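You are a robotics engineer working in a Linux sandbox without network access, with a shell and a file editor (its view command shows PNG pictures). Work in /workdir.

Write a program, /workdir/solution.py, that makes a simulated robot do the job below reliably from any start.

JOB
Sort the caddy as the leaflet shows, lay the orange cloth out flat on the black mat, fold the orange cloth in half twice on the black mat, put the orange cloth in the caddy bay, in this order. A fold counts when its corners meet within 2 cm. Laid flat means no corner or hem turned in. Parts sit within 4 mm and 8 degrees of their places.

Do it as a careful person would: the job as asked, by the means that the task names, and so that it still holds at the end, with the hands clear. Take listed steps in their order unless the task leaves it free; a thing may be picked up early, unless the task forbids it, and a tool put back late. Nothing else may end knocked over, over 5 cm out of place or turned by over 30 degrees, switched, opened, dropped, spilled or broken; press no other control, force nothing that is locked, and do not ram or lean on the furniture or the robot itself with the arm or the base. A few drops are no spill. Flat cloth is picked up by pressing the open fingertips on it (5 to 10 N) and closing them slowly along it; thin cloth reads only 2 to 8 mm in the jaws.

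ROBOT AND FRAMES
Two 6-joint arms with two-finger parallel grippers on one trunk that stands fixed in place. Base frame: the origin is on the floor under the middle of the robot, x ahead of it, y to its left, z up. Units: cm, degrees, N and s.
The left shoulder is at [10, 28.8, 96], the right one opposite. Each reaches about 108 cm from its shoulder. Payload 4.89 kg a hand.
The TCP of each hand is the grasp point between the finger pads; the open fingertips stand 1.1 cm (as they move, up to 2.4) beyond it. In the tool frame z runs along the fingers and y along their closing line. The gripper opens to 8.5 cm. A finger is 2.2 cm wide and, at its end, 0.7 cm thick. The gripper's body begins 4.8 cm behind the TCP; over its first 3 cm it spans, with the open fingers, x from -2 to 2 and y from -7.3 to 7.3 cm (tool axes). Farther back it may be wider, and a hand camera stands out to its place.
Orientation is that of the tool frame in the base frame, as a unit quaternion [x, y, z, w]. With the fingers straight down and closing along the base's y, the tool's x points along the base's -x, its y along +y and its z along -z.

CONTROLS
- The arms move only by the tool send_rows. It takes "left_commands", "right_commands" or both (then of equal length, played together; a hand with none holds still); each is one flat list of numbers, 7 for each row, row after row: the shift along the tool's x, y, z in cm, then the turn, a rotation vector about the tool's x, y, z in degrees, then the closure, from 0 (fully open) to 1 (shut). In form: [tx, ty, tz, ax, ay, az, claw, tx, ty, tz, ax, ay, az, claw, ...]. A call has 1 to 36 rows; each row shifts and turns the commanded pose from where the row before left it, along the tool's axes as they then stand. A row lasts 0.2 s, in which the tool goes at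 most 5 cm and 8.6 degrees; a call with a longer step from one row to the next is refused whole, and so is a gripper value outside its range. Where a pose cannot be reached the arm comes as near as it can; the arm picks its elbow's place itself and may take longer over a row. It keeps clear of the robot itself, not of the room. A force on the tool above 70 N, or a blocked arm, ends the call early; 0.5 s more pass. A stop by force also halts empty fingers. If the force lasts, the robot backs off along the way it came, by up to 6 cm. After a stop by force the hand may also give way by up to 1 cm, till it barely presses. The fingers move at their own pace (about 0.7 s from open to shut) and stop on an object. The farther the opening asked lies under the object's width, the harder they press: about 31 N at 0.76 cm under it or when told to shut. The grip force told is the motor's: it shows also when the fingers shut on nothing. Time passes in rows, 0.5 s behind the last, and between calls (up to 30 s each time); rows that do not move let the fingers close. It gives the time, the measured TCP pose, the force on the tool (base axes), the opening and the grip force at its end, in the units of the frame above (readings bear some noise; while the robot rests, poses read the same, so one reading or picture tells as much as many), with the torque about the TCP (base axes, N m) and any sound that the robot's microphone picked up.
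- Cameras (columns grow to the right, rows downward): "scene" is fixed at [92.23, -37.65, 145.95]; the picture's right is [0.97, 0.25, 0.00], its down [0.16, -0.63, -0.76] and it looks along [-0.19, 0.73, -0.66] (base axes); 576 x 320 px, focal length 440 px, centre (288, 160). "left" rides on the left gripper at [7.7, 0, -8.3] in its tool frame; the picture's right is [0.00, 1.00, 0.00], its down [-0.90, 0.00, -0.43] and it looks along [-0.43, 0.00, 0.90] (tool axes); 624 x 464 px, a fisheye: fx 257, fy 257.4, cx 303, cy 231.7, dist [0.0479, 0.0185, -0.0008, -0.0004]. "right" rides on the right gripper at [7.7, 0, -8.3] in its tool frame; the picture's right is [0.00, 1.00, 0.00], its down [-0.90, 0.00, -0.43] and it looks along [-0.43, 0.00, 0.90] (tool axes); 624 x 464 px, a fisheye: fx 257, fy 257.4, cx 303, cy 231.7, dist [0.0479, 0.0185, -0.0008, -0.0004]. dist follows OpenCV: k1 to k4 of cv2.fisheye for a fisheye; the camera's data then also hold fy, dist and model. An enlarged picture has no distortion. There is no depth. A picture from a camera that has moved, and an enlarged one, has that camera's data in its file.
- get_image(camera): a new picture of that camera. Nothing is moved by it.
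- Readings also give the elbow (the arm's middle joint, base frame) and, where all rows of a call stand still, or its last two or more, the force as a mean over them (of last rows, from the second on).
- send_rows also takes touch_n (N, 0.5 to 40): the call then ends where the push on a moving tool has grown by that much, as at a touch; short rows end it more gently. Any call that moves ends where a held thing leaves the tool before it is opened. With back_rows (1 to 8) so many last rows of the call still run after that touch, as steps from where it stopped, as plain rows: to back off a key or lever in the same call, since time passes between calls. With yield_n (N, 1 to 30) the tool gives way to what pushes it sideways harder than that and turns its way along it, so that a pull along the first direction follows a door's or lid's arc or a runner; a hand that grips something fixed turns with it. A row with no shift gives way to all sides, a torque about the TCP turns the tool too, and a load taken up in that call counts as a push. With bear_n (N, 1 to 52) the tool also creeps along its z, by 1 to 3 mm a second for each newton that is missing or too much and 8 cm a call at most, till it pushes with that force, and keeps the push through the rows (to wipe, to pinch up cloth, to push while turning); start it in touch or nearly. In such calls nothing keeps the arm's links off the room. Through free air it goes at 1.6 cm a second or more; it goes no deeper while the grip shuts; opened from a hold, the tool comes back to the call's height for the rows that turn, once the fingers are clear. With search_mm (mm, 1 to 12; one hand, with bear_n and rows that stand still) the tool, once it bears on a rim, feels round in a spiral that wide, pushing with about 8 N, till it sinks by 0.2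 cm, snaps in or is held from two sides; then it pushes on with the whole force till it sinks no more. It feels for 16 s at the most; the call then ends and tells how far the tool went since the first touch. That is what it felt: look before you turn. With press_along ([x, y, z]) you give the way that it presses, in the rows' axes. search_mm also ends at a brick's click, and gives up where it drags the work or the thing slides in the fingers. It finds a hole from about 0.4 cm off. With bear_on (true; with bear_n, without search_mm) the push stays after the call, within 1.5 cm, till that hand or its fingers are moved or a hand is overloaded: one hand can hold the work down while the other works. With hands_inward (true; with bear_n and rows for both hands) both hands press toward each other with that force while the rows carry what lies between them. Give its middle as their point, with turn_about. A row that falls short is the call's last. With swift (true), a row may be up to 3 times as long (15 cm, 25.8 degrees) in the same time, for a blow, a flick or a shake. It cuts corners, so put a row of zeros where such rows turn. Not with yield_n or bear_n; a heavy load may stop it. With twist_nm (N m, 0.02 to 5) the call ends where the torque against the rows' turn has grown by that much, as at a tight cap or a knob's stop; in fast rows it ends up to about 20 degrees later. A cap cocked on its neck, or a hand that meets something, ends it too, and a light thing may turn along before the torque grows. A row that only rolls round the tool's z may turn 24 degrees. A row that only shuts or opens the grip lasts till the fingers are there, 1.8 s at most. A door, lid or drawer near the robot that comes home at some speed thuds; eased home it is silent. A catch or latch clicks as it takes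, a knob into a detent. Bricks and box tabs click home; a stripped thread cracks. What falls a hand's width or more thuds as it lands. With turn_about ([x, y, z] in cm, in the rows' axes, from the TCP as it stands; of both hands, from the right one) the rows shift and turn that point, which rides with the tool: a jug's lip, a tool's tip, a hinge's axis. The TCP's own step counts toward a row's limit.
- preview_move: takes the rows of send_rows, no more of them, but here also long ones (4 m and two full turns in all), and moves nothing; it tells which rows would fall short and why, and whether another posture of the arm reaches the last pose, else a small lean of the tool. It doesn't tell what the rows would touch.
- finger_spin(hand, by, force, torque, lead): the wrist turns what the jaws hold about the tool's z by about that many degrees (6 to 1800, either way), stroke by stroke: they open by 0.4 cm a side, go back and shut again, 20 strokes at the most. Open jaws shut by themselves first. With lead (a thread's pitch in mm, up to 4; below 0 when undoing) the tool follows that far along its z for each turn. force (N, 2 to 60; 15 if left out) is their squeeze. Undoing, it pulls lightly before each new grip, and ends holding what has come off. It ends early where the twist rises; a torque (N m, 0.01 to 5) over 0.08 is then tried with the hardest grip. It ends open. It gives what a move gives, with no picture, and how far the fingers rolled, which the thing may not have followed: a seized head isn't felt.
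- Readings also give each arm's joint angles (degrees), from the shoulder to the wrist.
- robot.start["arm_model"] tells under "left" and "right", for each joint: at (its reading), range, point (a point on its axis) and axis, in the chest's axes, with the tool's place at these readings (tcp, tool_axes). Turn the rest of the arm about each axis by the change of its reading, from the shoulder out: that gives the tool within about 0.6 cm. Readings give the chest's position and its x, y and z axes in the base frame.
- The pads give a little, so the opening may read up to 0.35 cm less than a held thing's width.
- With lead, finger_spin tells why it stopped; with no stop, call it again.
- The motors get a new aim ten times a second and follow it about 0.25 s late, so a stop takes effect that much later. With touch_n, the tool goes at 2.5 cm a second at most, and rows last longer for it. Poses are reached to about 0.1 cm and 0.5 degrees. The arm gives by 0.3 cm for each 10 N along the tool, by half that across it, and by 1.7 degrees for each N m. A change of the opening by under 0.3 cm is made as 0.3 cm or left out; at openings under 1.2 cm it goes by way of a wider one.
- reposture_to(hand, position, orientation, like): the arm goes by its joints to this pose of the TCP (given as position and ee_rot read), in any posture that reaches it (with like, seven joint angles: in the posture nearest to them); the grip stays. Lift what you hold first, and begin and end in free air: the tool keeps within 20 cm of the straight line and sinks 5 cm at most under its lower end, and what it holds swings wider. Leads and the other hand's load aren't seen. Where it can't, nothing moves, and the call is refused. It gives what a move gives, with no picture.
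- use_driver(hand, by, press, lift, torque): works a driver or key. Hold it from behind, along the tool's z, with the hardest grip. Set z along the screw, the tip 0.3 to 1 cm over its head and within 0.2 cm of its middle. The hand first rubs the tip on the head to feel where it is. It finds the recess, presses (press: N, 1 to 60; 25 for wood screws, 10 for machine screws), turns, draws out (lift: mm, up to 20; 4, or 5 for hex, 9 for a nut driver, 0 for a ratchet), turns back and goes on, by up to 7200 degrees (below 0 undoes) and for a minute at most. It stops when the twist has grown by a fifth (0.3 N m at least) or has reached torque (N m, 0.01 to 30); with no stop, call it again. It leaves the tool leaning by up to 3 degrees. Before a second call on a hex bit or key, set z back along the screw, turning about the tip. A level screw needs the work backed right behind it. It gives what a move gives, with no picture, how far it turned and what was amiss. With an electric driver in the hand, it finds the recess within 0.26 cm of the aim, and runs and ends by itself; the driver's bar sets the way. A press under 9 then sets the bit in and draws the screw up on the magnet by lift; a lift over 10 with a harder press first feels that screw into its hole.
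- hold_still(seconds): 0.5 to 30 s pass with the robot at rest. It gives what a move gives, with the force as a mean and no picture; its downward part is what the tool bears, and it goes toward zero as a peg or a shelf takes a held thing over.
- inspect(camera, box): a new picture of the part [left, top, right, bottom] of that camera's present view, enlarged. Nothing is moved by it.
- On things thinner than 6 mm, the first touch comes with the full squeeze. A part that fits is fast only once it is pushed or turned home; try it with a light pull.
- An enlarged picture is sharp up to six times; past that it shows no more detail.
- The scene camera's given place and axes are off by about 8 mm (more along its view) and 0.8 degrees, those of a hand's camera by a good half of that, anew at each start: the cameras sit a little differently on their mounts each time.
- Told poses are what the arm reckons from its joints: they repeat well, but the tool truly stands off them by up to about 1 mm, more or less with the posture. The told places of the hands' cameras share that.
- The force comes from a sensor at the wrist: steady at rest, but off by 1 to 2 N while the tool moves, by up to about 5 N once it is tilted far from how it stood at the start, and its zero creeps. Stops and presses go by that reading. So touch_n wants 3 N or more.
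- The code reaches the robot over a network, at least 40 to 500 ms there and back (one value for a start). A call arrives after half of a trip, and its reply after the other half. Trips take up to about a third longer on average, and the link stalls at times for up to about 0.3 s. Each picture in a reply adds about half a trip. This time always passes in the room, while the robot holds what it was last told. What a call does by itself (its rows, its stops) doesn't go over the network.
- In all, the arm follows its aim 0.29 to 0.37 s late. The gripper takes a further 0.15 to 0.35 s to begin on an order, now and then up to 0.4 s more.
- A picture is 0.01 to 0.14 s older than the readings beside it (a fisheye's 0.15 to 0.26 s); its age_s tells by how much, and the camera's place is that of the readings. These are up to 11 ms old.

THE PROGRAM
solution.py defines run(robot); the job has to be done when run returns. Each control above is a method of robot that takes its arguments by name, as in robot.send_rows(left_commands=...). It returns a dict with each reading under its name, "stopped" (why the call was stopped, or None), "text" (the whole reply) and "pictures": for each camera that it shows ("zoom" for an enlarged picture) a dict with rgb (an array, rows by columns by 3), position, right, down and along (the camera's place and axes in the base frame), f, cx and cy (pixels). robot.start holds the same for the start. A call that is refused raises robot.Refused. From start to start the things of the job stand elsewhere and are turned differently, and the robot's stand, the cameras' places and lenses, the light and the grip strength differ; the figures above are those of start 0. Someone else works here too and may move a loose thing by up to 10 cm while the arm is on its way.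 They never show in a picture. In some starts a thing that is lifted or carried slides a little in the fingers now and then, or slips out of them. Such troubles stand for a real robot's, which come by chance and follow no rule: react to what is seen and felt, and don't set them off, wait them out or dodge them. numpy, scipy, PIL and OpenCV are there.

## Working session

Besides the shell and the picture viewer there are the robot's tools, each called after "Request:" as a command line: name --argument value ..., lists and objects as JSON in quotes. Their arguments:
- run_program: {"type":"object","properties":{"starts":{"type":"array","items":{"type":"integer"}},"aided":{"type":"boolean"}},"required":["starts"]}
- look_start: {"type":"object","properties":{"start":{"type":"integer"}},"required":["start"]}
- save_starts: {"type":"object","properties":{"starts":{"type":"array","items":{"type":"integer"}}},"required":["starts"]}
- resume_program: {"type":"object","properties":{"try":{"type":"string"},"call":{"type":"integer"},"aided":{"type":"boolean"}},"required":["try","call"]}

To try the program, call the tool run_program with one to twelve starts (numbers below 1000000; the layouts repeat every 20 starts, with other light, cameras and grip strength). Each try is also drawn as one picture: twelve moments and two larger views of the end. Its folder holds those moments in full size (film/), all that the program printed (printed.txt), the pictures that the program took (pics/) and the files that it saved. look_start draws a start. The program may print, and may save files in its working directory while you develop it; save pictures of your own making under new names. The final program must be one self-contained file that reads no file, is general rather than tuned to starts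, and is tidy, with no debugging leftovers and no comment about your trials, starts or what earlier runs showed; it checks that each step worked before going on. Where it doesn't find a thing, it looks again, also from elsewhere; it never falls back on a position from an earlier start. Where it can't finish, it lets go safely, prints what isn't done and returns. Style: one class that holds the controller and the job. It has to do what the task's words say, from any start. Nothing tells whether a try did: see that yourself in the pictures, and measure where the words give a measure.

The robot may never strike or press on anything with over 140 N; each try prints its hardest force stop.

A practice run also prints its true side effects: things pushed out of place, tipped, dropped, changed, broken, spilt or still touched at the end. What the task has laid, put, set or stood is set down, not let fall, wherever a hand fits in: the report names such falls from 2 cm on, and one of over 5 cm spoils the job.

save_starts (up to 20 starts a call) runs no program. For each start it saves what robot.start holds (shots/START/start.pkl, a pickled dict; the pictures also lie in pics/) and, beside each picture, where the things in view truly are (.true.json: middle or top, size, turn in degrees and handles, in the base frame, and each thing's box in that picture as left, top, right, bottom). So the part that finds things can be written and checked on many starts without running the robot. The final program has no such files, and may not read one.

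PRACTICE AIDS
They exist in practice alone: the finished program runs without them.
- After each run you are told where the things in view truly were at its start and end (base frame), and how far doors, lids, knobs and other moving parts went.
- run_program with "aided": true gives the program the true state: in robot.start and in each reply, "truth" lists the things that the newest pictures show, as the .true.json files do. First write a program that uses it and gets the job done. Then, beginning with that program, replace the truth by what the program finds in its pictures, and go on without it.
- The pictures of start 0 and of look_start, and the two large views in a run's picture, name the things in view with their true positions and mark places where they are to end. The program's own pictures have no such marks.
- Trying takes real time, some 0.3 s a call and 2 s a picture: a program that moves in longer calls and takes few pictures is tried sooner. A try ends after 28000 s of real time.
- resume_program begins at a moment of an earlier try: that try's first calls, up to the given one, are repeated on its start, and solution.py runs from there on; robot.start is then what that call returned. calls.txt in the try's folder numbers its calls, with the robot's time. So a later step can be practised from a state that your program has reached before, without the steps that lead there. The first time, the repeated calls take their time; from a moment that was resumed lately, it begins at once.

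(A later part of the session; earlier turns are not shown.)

View /workdir/v/m0.png

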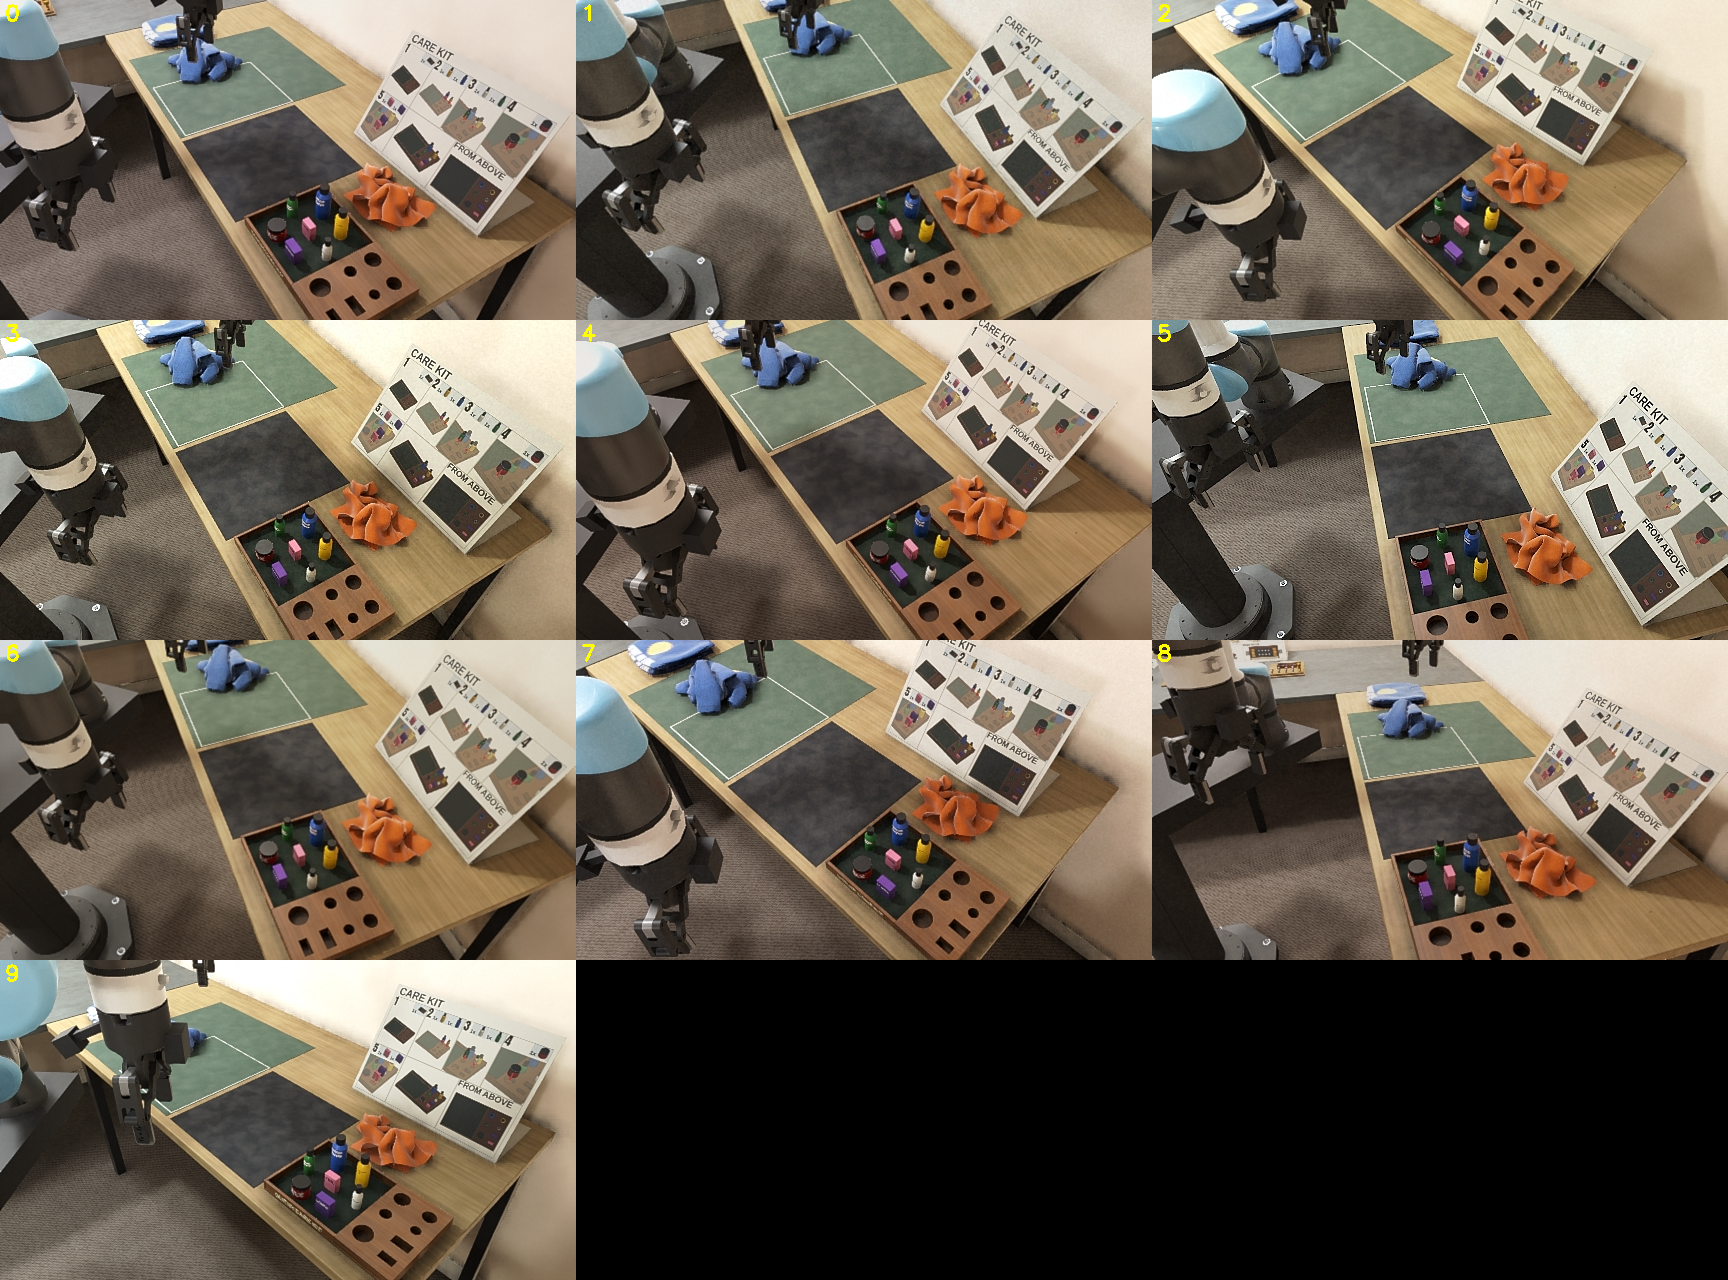

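View /workdir/v/m1.png

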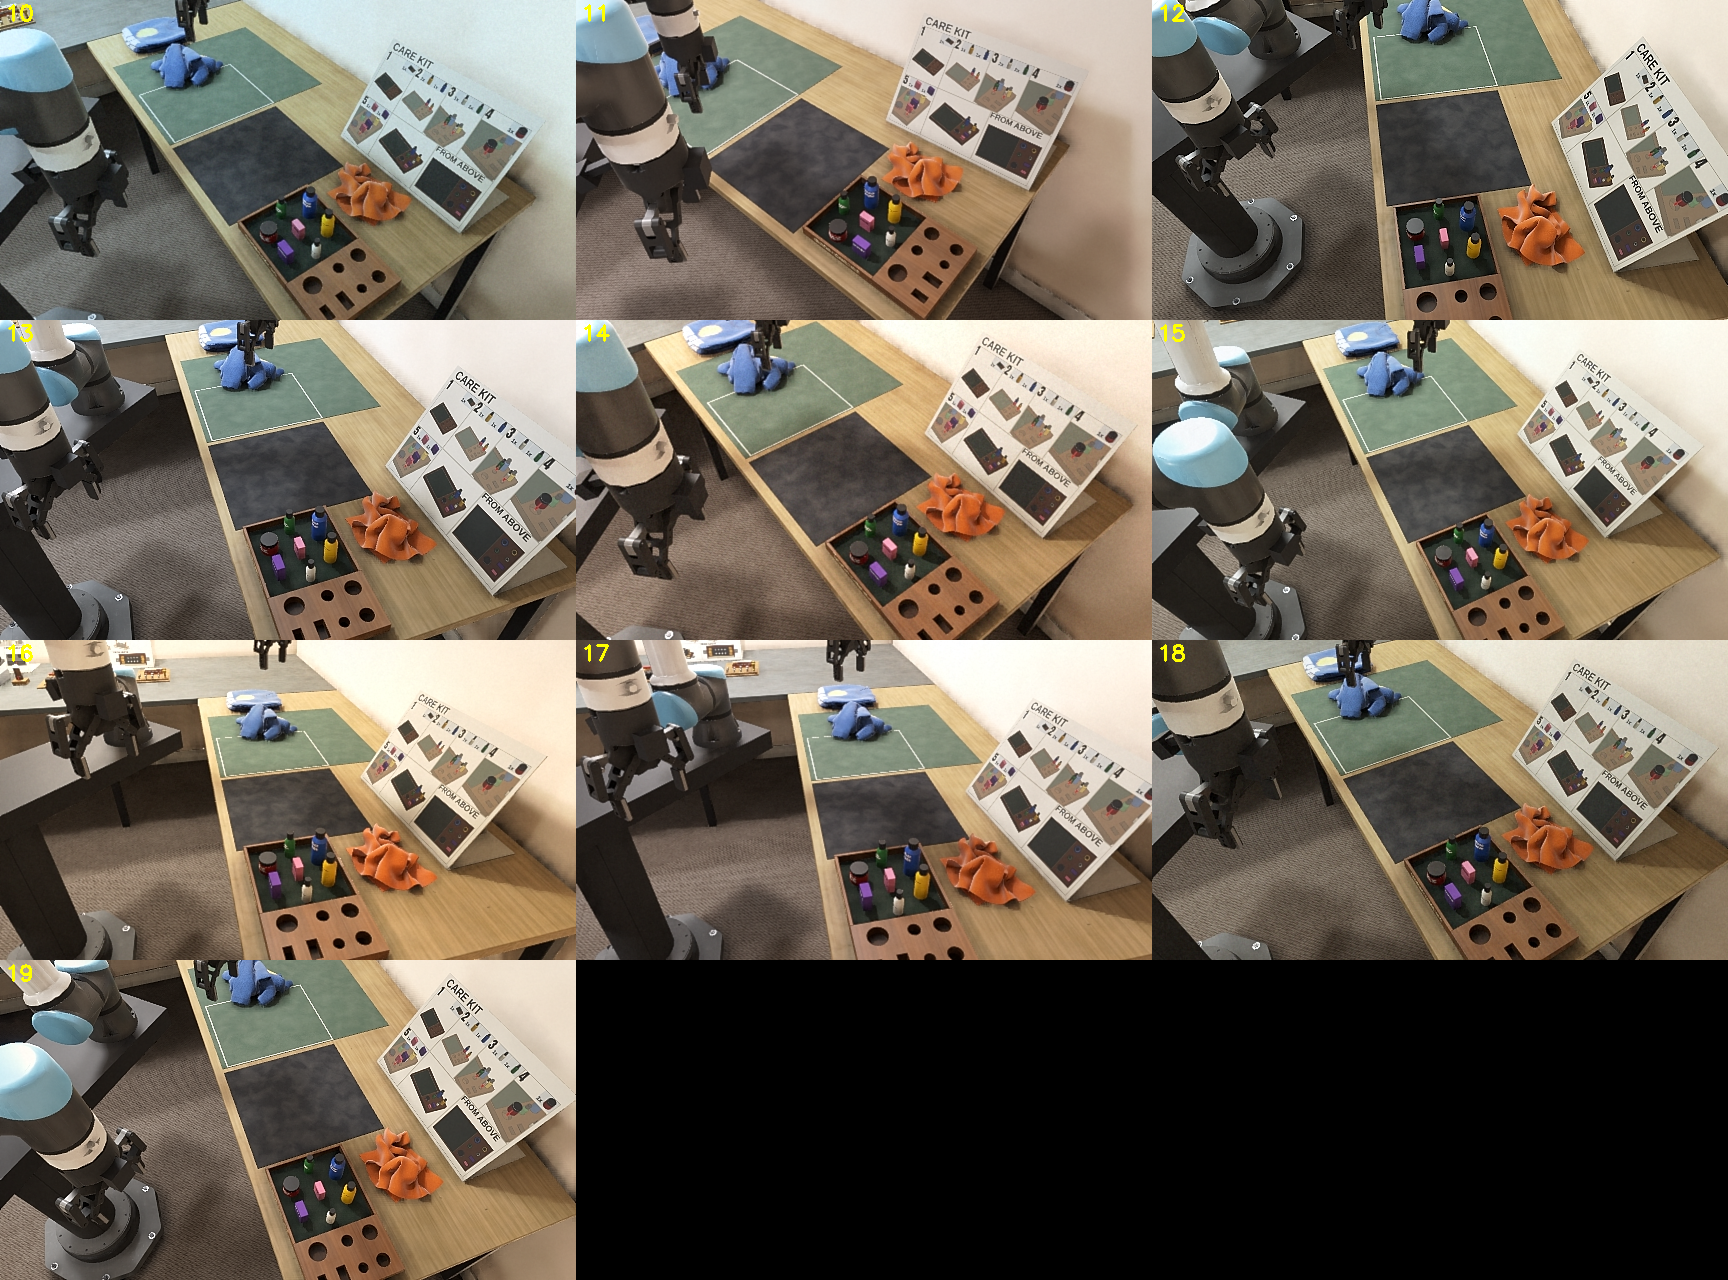

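```bash
cd /workdir; python3 -c "
import pickle,json,numpy as np
for i in range(20):
    s=pickle.load(open(f'shots/{i}/start.pkl','rb'))
    T={}
    for c in ['scene','left','right']:
        for t in json.load(open(f'shots/{i}/pics/000_{c}.true.json'))['things']: T[t['name']]=t
    print(i,s['left_position'],s['right_position'],s['chest position'],s['pictures']['scene']['position'],s['pictures']['scene']['f'],s['pictures']['left']['f'],s['pictures']['left']['dist'])
    print('   ',[(n.split()[0],t.get('centre',t.get('top')),t.get('yaw')) for n,t in T.items()])
    print('   ',T['orange cloth']['own_corners'],T['orange cloth']['lies_open'])
"
```

```text
0 [52.63, 41.94, 103.31] [55.84, -5.29, 100.78] [-0.0, -0.01, 95.99] [ 92.23 -37.65 145.95] 439.6 257.0 [ 0.0479  0.0185 -0.0008 -0.0004]
    [('blue', [83.8, 27.0, 79.1], -45.0), ('yellow', [88.5, 22.3, 78.6], -45.0), ('green', [77.4, 25.3, 78.1], -45.0), ('white', [86.8, 15.9, 77.6], -45.0), ('red', [75.7, 18.9, 76.5], -45.0), ('purple', [80.4, 14.2, 76.7], -45.0), ('pink', [82.1, 20.6, 76.7], -45.0), ('orange', [96.6, 35.7, 75.6], None), ('black', [66.5, 44.6, 74.2], -45.0), ('caddy', [82.1, 20.6, 74.7], -45.0)]
    [[96.6, 45.8, 74.1], [87.1, 35.0, 74.1], [99.2, 26.5, 74.1], [108.1, 36.4, 74.2]] 0.32
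1 [47.91, 49.3, 99.63] [55.91, -3.64, 107.41] [0.01, -0.01, 96.0] [ 90.75 -23.13 153.66] 408.0 257.0 [ 0.0479  0.0185 -0.0008 -0.0004]
    [('blue', [83.8, 27.0, 79.1], -45.0), ('yellow', [88.5, 22.3, 78.6], -45.0), ('green', [77.4, 25.2, 78.1], -45.0), ('white', [86.8, 15.9, 77.6], -45.0), ('red', [75.7, 18.9, 76.5], -45.0), ('purple', [80.4, 14.2, 76.7], -45.0), ('pink', [82.1, 20.6, 76.7], -45.0), ('orange', [96.6, 35.7, 75.6], None), ('black', [66.5, 44.6, 74.2], -45.0), ('caddy', [82.1, 20.6, 74.7], -45.0), ('blue', [32.9, 81.8, 77.1], None)]
    [[96.6, 45.8, 74.1], [87.1, 35.0, 74.1], [99.2, 26.5, 74.1], [108.1, 36.4, 74.2]] 0.32
2 [52.03, 53.75, 99.33] [56.02, 0.45, 100.85] [0.01, 0.01, 96.0] [ 77.08 -26.4  153.46] 415.8 257.0 [ 0.0479  0.0185 -0.0008 -0.0004]
    [('blue', [83.8, 27.0, 79.1], -45.0), ('yellow', [88.5, 22.3, 78.6], -45.0), ('green', [77.4, 25.2, 78.1], -45.0), ('white', [86.8, 15.9, 77.6], -45.0), ('red', [75.7, 18.9, 76.5], -45.0), ('purple', [80.4, 14.2, 76.7], -45.0), ('pink', [82.1, 20.6, 76.7], -45.0), ('orange', [96.6, 35.7, 75.6], None), ('black', [66.5, 44.6, 74.2], -45.0), ('caddy', [82.1, 20.6, 74.7], -45.0), ('blue', [32.9, 81.8, 77.1], None), ('care', [86.3, 16.3, 75.3], -45.0)]
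    [[96.6, 45.8, 74.1], [87.1, 35.0, 74.1], [99.2, 26.5, 74.1], [108.1, 36.4, 74.2]] 0.32
3 [59.47, 52.68, 102.49] [56.0, 1.19, 101.21] [0.0, -0.01, 96.01] [ 92.87 -27.06 157.02] 424.8 257.0 [ 0.0479  0.0185 -0.0008 -0.0004]
    [('blue', [83.8, 27.0, 79.1], -45.0), ('yellow', [88.5, 22.3, 78.6], -45.0), ('green', [77.4, 25.2, 78.1], -45.0), ('white', [86.8, 15.9, 77.6], -45.0), ('red', [75.7, 18.9, 76.5], -45.0), ('purple', [80.4, 14.2, 76.7], -45.0), ('pink', [82.1, 20.6, 76.7], -45.0), ('orange', [96.6, 35.7, 75.6], None), ('black', [66.5, 44.6, 74.2], -45.0), ('caddy', [82.1, 20.6, 74.7], -45.0), ('care', [86.3, 16.3, 75.3], -45.0)]
    [[96.6, 45.8, 74.1], [87.1, 35.0, 74.1], [99.2, 26.5, 74.1], [108.1, 36.4, 74.2]] 0.32
4 [44.51, 48.02, 102.36] [55.67, -6.67, 106.8] [0.01, 0.01, 95.99] [ 80.93 -27.65 153.58] 419.4 257.0 [ 0.0479  0.0185 -0.0008 -0.0004]
    [('blue', [83.8, 27.0, 79.1], -45.0), ('yellow', [88.5, 22.3, 78.6], -45.0), ('green', [77.4, 25.3, 78.1], -45.0), ('white', [86.8, 15.9, 77.6], -45.0), ('red', [75.7, 18.9, 76.5], -45.0), ('purple', [80.4, 14.2, 76.7], -45.0), ('pink', [82.1, 20.6, 76.7], -45.0), ('orange', [96.6, 35.7, 75.6], None), ('black', [66.5, 44.6, 74.2], -45.0), ('caddy', [82.1, 20.6, 74.7], -45.0), ('blue', [32.8, 81.8, 77.1], None)]
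    [[96.6, 45.8, 74.1], [87.1, 35.0, 74.1], [99.2, 26.5, 74.1], [108.1, 36.4, 74.2]] 0.32
5 [50.23, 48.0, 101.21] [56.0, -1.18, 106.4] [0.01, 0.02, 95.99] [108.24 -24.3  153.93] 433.0 257.0 [ 0.0479  0.0185 -0.0008 -0.0004]
    [('blue', [83.8, 27.0, 79.1], -45.0), ('yellow', [88.5, 22.3, 78.6], -45.0), ('green', [77.4, 25.2, 78.1], -45.0), ('white', [86.8, 15.9, 77.6], -45.0), ('red', [75.7, 18.9, 76.5], -45.0), ('purple', [80.4, 14.2, 76.7], -45.0), ('pink', [82.1, 20.6, 76.7], -45.0), ('orange', [96.6, 35.7, 75.6], None), ('black', [66.5, 44.6, 74.2], -45.0), ('caddy', [82.1, 20.6, 74.7], -45.0), ('blue', [32.9, 81.8, 77.1], None)]
    [[96.6, 45.8, 74.1], [87.1, 35.0, 74.1], [99.2, 26.5, 74.1], [108.1, 36.4, 74.2]] 0.32
6 [44.58, 46.9, 101.36] [56.03, -0.23, 99.36] [0.0, -0.02, 95.99] [ 99.65 -26.18 150.74] 416.2 257.0 [ 0.0479  0.0185 -0.0008 -0.0004]
    [('blue', [83.8, 27.0, 79.1], -45.0), ('yellow', [88.5, 22.3, 78.6], -45.0), ('green', [77.4, 25.2, 78.1], -45.0), ('white', [86.8, 15.9, 77.6], -45.0), ('red', [75.7, 18.9, 76.5], -45.0), ('purple', [80.4, 14.2, 76.7], -45.0), ('pink', [82.1, 20.6, 76.7], -45.0), ('orange', [96.6, 35.7, 75.6], None), ('black', [66.5, 44.6, 74.2], -45.0), ('caddy', [82.1, 20.6, 74.7], -45.0), ('care', [86.3, 16.3, 75.3], -45.0), ('blue', [32.9, 81.8, 77.1], None)]
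    [[96.6, 45.8, 74.1], [87.1, 35.0, 74.1], [99.2, 26.5, 74.1], [108.1, 36.4, 74.2]] 0.32
7 [57.23, 46.6, 107.72] [55.82, -4.75, 106.69] [-0.01, 0.01, 96.02] [ 75.09 -28.33 154.83] 439.6 257.0 [ 0.0479  0.0185 -0.0008 -0.0004]
    [('blue', [83.8, 27.0, 79.1], -45.0), ('yellow', [88.5, 22.3, 78.6], -45.0), ('green', [77.4, 25.2, 78.1], -45.0), ('white', [86.8, 15.9, 77.6], -45.0), ('red', [75.7, 18.9, 76.5], -45.0), ('purple', [80.4, 14.2, 76.7], -45.0), ('pink', [82.1, 20.6, 76.7], -45.0), ('orange', [96.6, 35.7, 75.6], None), ('black', [66.5, 44.6, 74.2], -45.0), ('caddy', [82.1, 20.6, 74.7], -45.0)]
    [[96.6, 45.8, 74.1], [87.1, 35.0, 74.1], [99.2, 26.5, 74.1], [108.1, 36.4, 74.2]] 0.32
8 [58.51, 51.38, 107.22] [56.05, -0.44, 102.75] [0.02, 0.02, 96.0] [107.21 -32.04 135.6 ] 396.1 257.0 [ 0.0479  0.0185 -0.0008 -0.0004]
    [('blue', [83.8, 27.0, 79.1], -45.0), ('yellow', [88.5, 22.3, 78.6], -45.0), ('green', [77.4, 25.2, 78.1], -45.0), ('white', [86.8, 15.9, 77.6], -45.0), ('red', [75.7, 18.9, 76.5], -45.0), ('purple', [80.4, 14.2, 76.7], -45.0), ('pink', [82.1, 20.6, 76.7], -45.0), ('orange', [96.6, 35.7, 75.6], None), ('black', [66.5, 44.6, 74.2], -45.0), ('caddy', [82.1, 20.6, 74.7], -45.0)]
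    [[96.6, 45.8, 74.1], [87.1, 35.0, 74.1], [99.2, 26.5, 74.1], [108.1, 36.4, 74.2]] 0.32
9 [53.62, 53.01, 107.88] [56.01, 0.98, 107.56] [-0.0, -0.01, 96.0] [ 73.34 -44.9  141.27] 439.6 257.0 [ 0.0479  0.0185 -0.0008 -0.0004]
    [('blue', [83.8, 27.0, 79.1], -45.0), ('yellow', [88.5, 22.3, 78.6], -45.0), ('green', [77.4, 25.2, 78.1], -45.0), ('white', [86.8, 15.9, 77.6], -45.0), ('red', [75.7, 18.9, 76.5], -45.0), ('purple', [80.4, 14.2, 76.7], -45.0), ('pink', [82.1, 20.6, 76.7], -45.0), ('orange', [96.6, 35.7, 75.6], None), ('black', [66.5, 44.6, 74.2], -45.0), ('caddy', [82.1, 20.6, 74.7], -45.0)]
    [[96.6, 45.8, 74.1], [87.1, 35.0, 74.1], [99.2, 26.5, 74.1], [108.1, 36.4, 74.2]] 0.32
10 [52.24, 52.28, 106.7] [56.0, -1.9, 101.82] [0.01, 0.01, 96.0] [ 89.96 -33.74 152.67] 408.1 257.0 [ 0.0479  0.0185 -0.0008 -0.0004]
    [('blue', [83.8, 27.0, 79.1], -45.0), ('yellow', [88.5, 22.3, 78.6], -45.0), ('green', [77.4, 25.2, 78.1], -45.0), ('white', [86.8, 15.9, 77.6], -45.0), ('red', [75.7, 18.9, 76.5], -45.0), ('purple', [80.4, 14.2, 76.7], -45.0), ('pink', [82.1, 20.6, 76.7], -45.0), ('orange', [96.6, 35.7, 75.6], None), ('black', [66.5, 44.6, 74.2], -45.0), ('caddy', [82.1, 20.6, 74.7], -45.0)]
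    [[96.6, 45.8, 74.1], [87.1, 35.0, 74.1], [99.2, 26.5, 74.1], [108.1, 36.4, 74.2]] 0.32
11 [49.45, 38.37, 100.09] [56.05, -0.83, 108.93] [-0.01, -0.0, 96.01] [ 75.34 -36.15 155.52] 439.6 257.0 [ 0.0479  0.0185 -0.0008 -0.0004]
    [('blue', [83.8, 27.0, 79.1], -45.0), ('yellow', [88.5, 22.3, 78.6], -45.0), ('green', [77.4, 25.2, 78.1], -45.0), ('white', [86.8, 15.9, 77.6], -45.0), ('red', [75.7, 18.9, 76.5], -45.0), ('purple', [80.4, 14.2, 76.7], -45.0), ('pink', [82.1, 20.6, 76.7], -45.0), ('orange', [96.6, 35.7, 75.6], None), ('black', [66.5, 44.6, 74.2], -45.0), ('caddy', [82.1, 20.6, 74.7], -45.0)]
    [[96.6, 45.8, 74.1], [87.1, 35.0, 74.1], [99.2, 26.5, 74.1], [108.1, 36.4, 74.2]] 0.32
12 [43.38, 43.73, 98.32] [56.02, 1.59, 102.89] [0.01, -0.0, 96.0] [105.02 -11.86 158.31] 410.2 257.0 [ 0.0479  0.0185 -0.0008 -0.0004]
    [('blue', [83.8, 27.0, 79.1], -45.0), ('yellow', [88.5, 22.3, 78.6], -45.0), ('green', [77.4, 25.2, 78.1], -45.0), ('white', [86.8, 15.9, 77.6], -45.0), ('red', [75.7, 18.9, 76.5], -45.0), ('purple', [80.4, 14.2, 76.7], -45.0), ('pink', [82.1, 20.6, 76.7], -45.0), ('orange', [96.6, 35.7, 75.6], None), ('black', [66.5, 44.6, 74.2], -45.0), ('caddy', [82.1, 20.6, 74.7], -45.0), ('care', [86.3, 16.3, 75.3], -45.0), ('blue', [32.9, 81.8, 77.1], None)]
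    [[96.6, 45.8, 74.1], [87.1, 35.0, 74.1], [99.2, 26.5, 74.1], [108.1, 36.4, 74.2]] 0.32
13 [58.31, 49.18, 103.44] [55.71, -6.21, 101.73] [-0.0, -0.01, 96.01] [105.66 -31.87 151.14] 439.6 257.0 [ 0.0479  0.0185 -0.0008 -0.0004]
    [('blue', [83.8, 27.0, 79.1], -45.0), ('yellow', [88.5, 22.3, 78.6], -45.0), ('green', [77.4, 25.3, 78.1], -45.0), ('white', [86.8, 15.9, 77.6], -45.0), ('red', [75.7, 18.9, 76.5], -45.0), ('purple', [80.4, 14.2, 76.7], -45.0), ('pink', [82.1, 20.6, 76.7], -45.0), ('orange', [96.6, 35.7, 75.6], None), ('black', [66.5, 44.6, 74.2], -45.0), ('caddy', [82.1, 20.6, 74.7], -45.0)]
    [[96.6, 45.8, 74.1], [87.1, 35.0, 74.1], [99.2, 26.5, 74.1], [108.1, 36.4, 74.2]] 0.32
14 [49.87, 55.68, 99.53] [56.0, -1.95, 107.78] [-0.02, 0.01, 96.0] [ 84.06 -29.22 154.41] 427.2 257.0 [ 0.0479  0.0185 -0.0008 -0.0004]
    [('blue', [83.8, 27.0, 79.1], -45.0), ('yellow', [88.5, 22.3, 78.6], -45.0), ('green', [77.4, 25.2, 78.1], -45.0), ('white', [86.8, 15.9, 77.6], -45.0), ('red', [75.7, 18.9, 76.5], -45.0), ('purple', [80.4, 14.2, 76.7], -45.0), ('pink', [82.1, 20.6, 76.7], -45.0), ('orange', [96.6, 35.7, 75.6], None), ('black', [66.5, 44.6, 74.2], -45.0), ('caddy', [82.1, 20.6, 74.7], -45.0), ('blue', [32.9, 81.8, 77.1], None)]
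    [[96.6, 45.8, 74.1], [87.1, 35.0, 74.1], [99.2, 26.5, 74.1], [108.1, 36.4, 74.2]] 0.32
15 [59.92, 50.45, 107.26] [55.82, -4.82, 98.72] [-0.0, -0.01, 96.0] [ 89.22 -23.42 154.14] 377.0 257.0 [ 0.0479  0.0185 -0.0008 -0.0004]
    [('blue', [83.8, 27.0, 79.1], -45.0), ('yellow', [88.5, 22.3, 78.6], -45.0), ('green', [77.4, 25.3, 78.1], -45.0), ('white', [86.8, 15.9, 77.6], -45.0), ('red', [75.7, 18.9, 76.5], -45.0), ('purple', [80.4, 14.2, 76.7], -45.0), ('pink', [82.1, 20.6, 76.7], -45.0), ('orange', [96.6, 35.7, 75.6], None), ('black', [66.5, 44.6, 74.2], -45.0), ('caddy', [82.1, 20.6, 74.7], -45.0), ('care', [86.3, 16.4, 75.3], -45.0)]
    [[96.6, 45.8, 74.1], [87.1, 35.0, 74.1], [99.2, 26.5, 74.1], [108.1, 36.4, 74.2]] 0.32
16 [53.41, 56.47, 107.9] [56.02, 2.02, 103.48] [-0.02, 0.02, 96.01] [107.17 -30.32 133.05] 371.5 257.0 [ 0.0479  0.0185 -0.0008 -0.0004]
    [('blue', [83.8, 27.0, 79.1], -45.0), ('yellow', [88.5, 22.3, 78.6], -45.0), ('green', [77.4, 25.2, 78.1], -45.0), ('white', [86.8, 15.9, 77.6], -45.0), ('red', [75.7, 18.9, 76.5], -45.0), ('purple', [80.4, 14.2, 76.7], -45.0), ('pink', [82.1, 20.6, 76.7], -45.0), ('orange', [96.6, 35.7, 75.6], None), ('black', [66.5, 44.6, 74.2], -45.0), ('caddy', [82.1, 20.6, 74.7], -45.0), ('blue', [32.9, 81.8, 77.1], None)]
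    [[96.6, 45.8, 74.1], [87.1, 35.0, 74.1], [99.2, 26.5, 74.1], [108.1, 36.4, 74.2]] 0.32
17 [54.44, 47.15, 108.1] [55.67, -6.65, 102.98] [-0.01, 0.01, 96.01] [109.68 -31.71 137.18] 401.5 257.0 [ 0.0479  0.0185 -0.0008 -0.0004]
    [('blue', [83.8, 27.0, 79.1], -45.0), ('yellow', [88.5, 22.3, 78.6], -45.0), ('green', [77.4, 25.3, 78.1], -45.0), ('white', [86.8, 15.9, 77.6], -45.0), ('red', [75.7, 18.9, 76.5], -45.0), ('purple', [80.4, 14.2, 76.7], -45.0), ('pink', [82.1, 20.6, 76.7], -45.0), ('orange', [96.6, 35.7, 75.6], None), ('black', [66.5, 44.6, 74.2], -45.0), ('caddy', [82.1, 20.6, 74.7], -45.0)]
    [[96.6, 45.8, 74.1], [87.1, 35.0, 74.1], [99.2, 26.5, 74.1], [108.1, 36.4, 74.2]] 0.32
18 [47.74, 52.65, 101.15] [56.04, 0.19, 107.5] [-0.0, 0.0, 96.01] [ 90.33 -29.87 146.64] 403.4 257.0 [ 0.0479  0.0185 -0.0008 -0.0004]
    [('blue', [83.8, 27.0, 79.1], -45.0), ('yellow', [88.5, 22.3, 78.6], -45.0), ('green', [77.4, 25.2, 78.1], -45.0), ('white', [86.8, 15.9, 77.6], -45.0), ('red', [75.7, 18.9, 76.5], -45.0), ('purple', [80.4, 14.2, 76.7], -45.0), ('pink', [82.1, 20.6, 76.7], -45.0), ('orange', [96.6, 35.7, 75.6], None), ('black', [66.5, 44.6, 74.2], -45.0), ('caddy', [82.1, 20.6, 74.7], -45.0), ('blue', [32.9, 81.8, 77.1], None)]
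    [[96.6, 45.8, 74.1], [87.1, 35.0, 74.1], [99.2, 26.5, 74.1], [108.1, 36.4, 74.2]] 0.32
19 [47.27, 44.09, 106.03] [55.89, -4.08, 102.04] [0.0, -0.01, 95.99] [ 91.44 -15.21 160.36] 384.4 257.0 [ 0.0479  0.0185 -0.0008 -0.0004]
    [('blue', [83.8, 27.0, 79.1], -45.0), ('yellow', [88.5, 22.3, 78.6], -45.0), ('green', [77.4, 25.2, 78.1], -45.0), ('white', [86.8, 15.9, 77.6], -45.0), ('red', [75.7, 18.9, 76.5], -45.0), ('purple', [80.4, 14.2, 76.7], -45.0), ('pink', [82.1, 20.6, 76.7], -45.0), ('orange', [96.6, 35.7, 75.6], None), ('black', [66.5, 44.6, 74.2], -45.0), ('caddy', [82.1, 20.6, 74.7], -45.0)]
    [[96.6, 45.8, 74.1], [87.1, 35.0, 74.1], [99.2, 26.5, 74.1], [108.1, 36.4, 74.2]] 0.32
```

```bash
cd /workdir; mkdir -p dev; cat > dev/base.py <<'EOF'
import numpy as np, cv2, pickle, time
from scipy.spatial.transform import Rotation as Rot

def orient(yaw, tilt=0.0, roll=0.0):
    """Fingers down, leaning by tilt toward the heading yaw; camera behind."""
    return Rot.from_euler('z', yaw, degrees=True).as_matrix() @ Rot.from_euler('y', -tilt, degrees=True).as_matrix() @ Rot.from_euler('x', roll, degrees=True).as_matrix() @ np.diag([-1., 1, -1])

class Dev:
    def __init__(s, robot):
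        s.r = robot; s.last = robot.start; s.claw = {'left': 0., 'right': 0.}; s.n = 0
    def pose(s, h):
        return np.array(s.last[h + '_position'], float), Rot.from_quat(s.last[h + '_ee_rot']).as_matrix()
    def rows(s, h, way, step=4.0, turn=7.5):
        p, R = s.pose(h); out = []
        c = s.claw[h]
        for w in way:
            q = p if w[0] is None else np.array(w[0], float); Q = R if w[1] is None else w[1]
            if len(w) > 2: c = w[2]
            rv = Rot.from_matrix(R.T @ Q).as_rotvec(degrees=True)
            n = max(1, int(np.ceil(max(np.linalg.norm(q - p) / step, np.linalg.norm(rv) / turn))))
            d = (q - p) / n; dR = Rot.from_rotvec(rv / n, degrees=True).as_matrix()
            for i in range(n):
                out.append([*(R.T @ d), *(rv / n), c]); R = R @ dR
            p, R = q, Q
        s.claw[h] = c
        return out
    def send(s, h, rows, **k):
        for i in range(0, len(rows), 36):
            s.last = s.r.send_rows(**{h + '_commands': [float(v) for r in rows[i:i + 36] for v in r]}, **k)
            if s.last['stopped']:
                print('STOP', s.last['stopped']); break
        return s.last
    def go(s, h, *way, step=4.0, turn=7.5, **k):
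        r = s.send(h, s.rows(h, way, step, turn), **k)
        print(h, 't', r['time_s'], r[h + '_position'], r[h + '_ee_rot'], 'F', r[h + '_contact_force'], 'o', r[h + '_opening'], r[h + '_joint angles'], list(r.get('pictures', {})))
        return r
    def pic(s, cam, name, box=None):
        r = s.r.get_image(camera=cam) if box is None else s.r.inspect(camera=cam, box=box)
        p = r['pictures'][cam if box is None else 'zoom']
        pickle.dump((p, r.get('truth'), {k: v for k, v in s.last.items() if k != 'pictures'}), open(name + '.pkl', 'wb'))
        cv2.imwrite(name + '.png', np.ascontiguousarray(p['rgb'][:, :, ::-1]))
        return p
EOF
cat dev/base.py > solution.py; cat >> solution.py <<'EOF'

def run(robot):
    d = Dev(robot)
    t0=time.time()
    d.pic('scene', 'leaf', [350, 20, 550, 240]); print(time.time()-t0)
    d.pic('scene', 'leaf2', [425, 130, 515, 230])
    d.pic('scene', 'caddy', [240, 160, 440, 320])
    r=d.go('left', ([85, 18, 100], orient(-15, 0)))
    print(r['text']); print(r.keys()); print(time.time()-t0)
    d.pic('left', 'a')
    d.pic('left', 'az', [160, 40, 460, 300])
    r=d.go('left', ([90, 42, 100], orient(45, 20)))
    d.pic('left', 'b')
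    d.pic('left', 'bz', [160, 40, 460, 300])
    r=d.go('left', ([92, 36, 97], orient(0, -10)))
    d.pic('left', 'c')
    r=d.go('left', ([70, 45, 105], orient(45, -20)))
    d.pic('left', 'd')
    print(robot.preview_move(left_commands=[-40,0,0,0,0,0,0])['text'])
    print(time.time()-t0)
EOF
```

```text
(no output)
```

Request:
run_program --starts '[0]' --aided true

```text
start 0: the program ran to its end; ended at 12 s after 14 calls; force stops 0; side effects: none; picture: runs/003_start0/film.png
truly, at the start (base frame, cm): blue guitar polish bottle middle [83.8, 27.0, 79.1], turned -45.0 degrees; yellow fretboard oil bottle middle [88.5, 22.3, 78.6], turned -45.0 degrees; green string cleaner bottle middle [77.4, 25.3, 78.1], turned -45.0 degrees; white nut lubricant bottle middle [86.8, 15.9, 77.6], turned -45.0 degrees; red wax pot middle [75.7, 18.9, 76.5], turned -45.0 degrees; purple coarse fret eraser middle [80.4, 14.2, 76.7], turned -45.0 degrees; pink fine fret eraser middle [82.1, 20.6, 76.7], turned -45.0 degrees; orange cloth middle [96.6, 35.7, 75.6], its own corners [[96.6, 45.8, 74.1], [87.1, 35.0, 74.1], [99.2, 26.5, 74.1], [108.1, 36.4, 74.2]], 32% lying open; black mat top [66.5, 44.6, 74.2], turned -45.0 degrees; caddy bay top [82.1, 20.6, 74.7], turned -45.0 degrees
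truly, at the end (base frame, cm): blue guitar polish bottle middle [83.8, 27.0, 79.1], turned -45.0 degrees; yellow fretboard oil bottle middle [88.5, 22.3, 78.6], turned -45.0 degrees; green string cleaner bottle middle [77.4, 25.3, 78.1], turned -45.0 degrees; white nut lubricant bottle middle [86.8, 15.9, 77.6], turned -45.0 degrees; red wax pot middle [75.7, 18.9, 76.5], turned -45.0 degrees; purple coarse fret eraser middle [80.4, 14.2, 76.7], turned -45.0 degrees; pink fine fret eraser middle [82.1, 20.6, 76.7], turned -45.0 degrees; orange cloth middle [96.6, 35.7, 75.6], its own corners [[96.6, 45.8, 74.1], [87.1, 35.0, 74.1], [99.2, 26.5, 74.1], [108.1, 36.4, 74.2]], 32% lying open; black mat top [66.5, 44.6, 74.2], turned -45.0 degrees; caddy bay top [82.1, 20.6, 74.7], turned -45.0 degrees; leaflet middle [108.0, 51.2, 87.3], turned -44.0 degrees
1.0328242778778076
left t 3.7 [85.03, 17.94, 99.98] [0.13, 0.991, 0.0, -0.001] F [0.9, 0.3, 0.1] o 8.53 [7.6, 49.5, 0.0, 39.6, 89.0, 90.0, -7.4] []
time_s: 3.7
left_position: [85.03, 17.94, 99.98]
left_ee_rot: [0.13, 0.991, 0.0, -0.001]
left_contact_force: [0.9, 0.3, 0.1]
left_wrist_torque: [-0.06, 0.12, 0.02]
left_opening: 8.53
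left_grip_force: 0.0
left_joint angles: [7.6, 49.5, 0.0, 39.6, 89.0, 90.0, -7.4]
left_elbow: [38.02, 37.02, 123.59]
right_position: [55.86, -5.32, 100.77]
right_ee_rot: [0.0, 1.0, 0.001, 0.0]
right_contact_force: [0.1, -0.2, 0.1]
right_wrist_torque: [0.04, 0.03, -0.01]
right_opening: 8.53
right_grip_force: 0.0
right_joint angles: [23.8, 17.7, 0.0, 89.4, 107.2, 89.9, 23.8]
right_elbow: [17.51, -36.2, 136.51]
left joints allow a turn about the tool's z of: [160.0, -180.0]
chest position: [0.02, -0.01, 95.99]
chest axes: [[1.0, -0.0002, -0.0001], [0.0002, 1.0, 0.0], [0.0001, 0.0, 1.0]]
dict_keys(['stopped', 'text', 'time_s', 'left_position', 'left_ee_rot', 'left_contact_force', 'left_wrist_torque', 'left_opening', 'left_grip_force', 'left_joint angles', 'left_elbow', 'right_position', 'right_ee_rot', 'right_contact_force', 'right_wrist_torque', 'right_opening', 'right_grip_force', 'right_joint angles', 'right_elbow', "left joints allow a turn about the tool's z of", 'chest position', 'chest axes', 'truth', 'pictures'])
5.139938592910767
left t 6.6 [89.99, 42.07, 100.08] [-0.376, 0.91, 0.065, 0.161] F [0.3, -0.4, 0.3] o 8.53 [-5.6, 43.0, 0.0, 57.3, 116.0, 102.4, 37.5] []
left t 9.3 [91.54, 36.76, 97.22] [-0.048, 0.997, 0.009, -0.053] F [-0.4, 0.6, 0.5] o 8.53 [-5.1, 69.8, 0.0, 2.9, 66.7, 91.3, 0.5] []
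left t 11.7 [69.94, 44.95, 104.93] [-0.38, 0.909, -0.068, -0.157] F [0.6, 0.5, 0.2] o 8.53 [-18.2, 28.4, 0.0, 65.5, 76.3, 81.0, 25.8] []
left hand would fall short: row 1 (row 1: joint 3 at its end (1 is at the shoulder); short by 18.0 cm and 0.0 degrees; no clear posture reaches the last pose from here)
23.018797159194946
```

```bash
cd /workdir; ls -R runs/003_start0; cat runs/003_start0/calls.txt
```

```text
runs/003_start0:
a.pkl
a.png
az.pkl
az.png
b.pkl
b.png
bz.pkl
bz.png
c.pkl
c.png
caddy.pkl
caddy.png
calls.txt
d.pkl
d.png
film
film.png
leaf.pkl
leaf.png
leaf2.pkl
leaf2.png
pics
printed.txt
solution.py

runs/003_start0/film:
00_0s.png
01_0s.png
02_7s.png
03_7s.png
04_7s.png
05_7s.png
06_12s.png
07_12s.png
08_12s.png
09_12s.png
10_12s.png
11_12s.png

runs/003_start0/pics:
000_left.json
000_left.png
000_right.json
000_right.png
000_scene.json
000_scene.png
001_zoom.json
001_zoom.png
002_zoom.json
002_zoom.png
003_zoom.json
003_zoom.png
005_left.json
005_left.png
006_zoom.json
006_zoom.png
009_left.json
009_left.png
010_zoom.json
010_zoom.png
012_left.json
012_left.png
015_left.json
015_left.png
1 0.1 s inspect
2 0.3 s inspect
3 0.5 s inspect
4 3.7 s send_rows
5 3.8 s get_image
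6 4.0 s inspect
7 6.6 s send_rows
8 6.7 s get_image
9 6.9 s inspect
10 9.3 s send_rows
11 9.5 s get_image
12 11.7 s send_rows
13 11.8 s get_image
14 12.1 s preview_move
```

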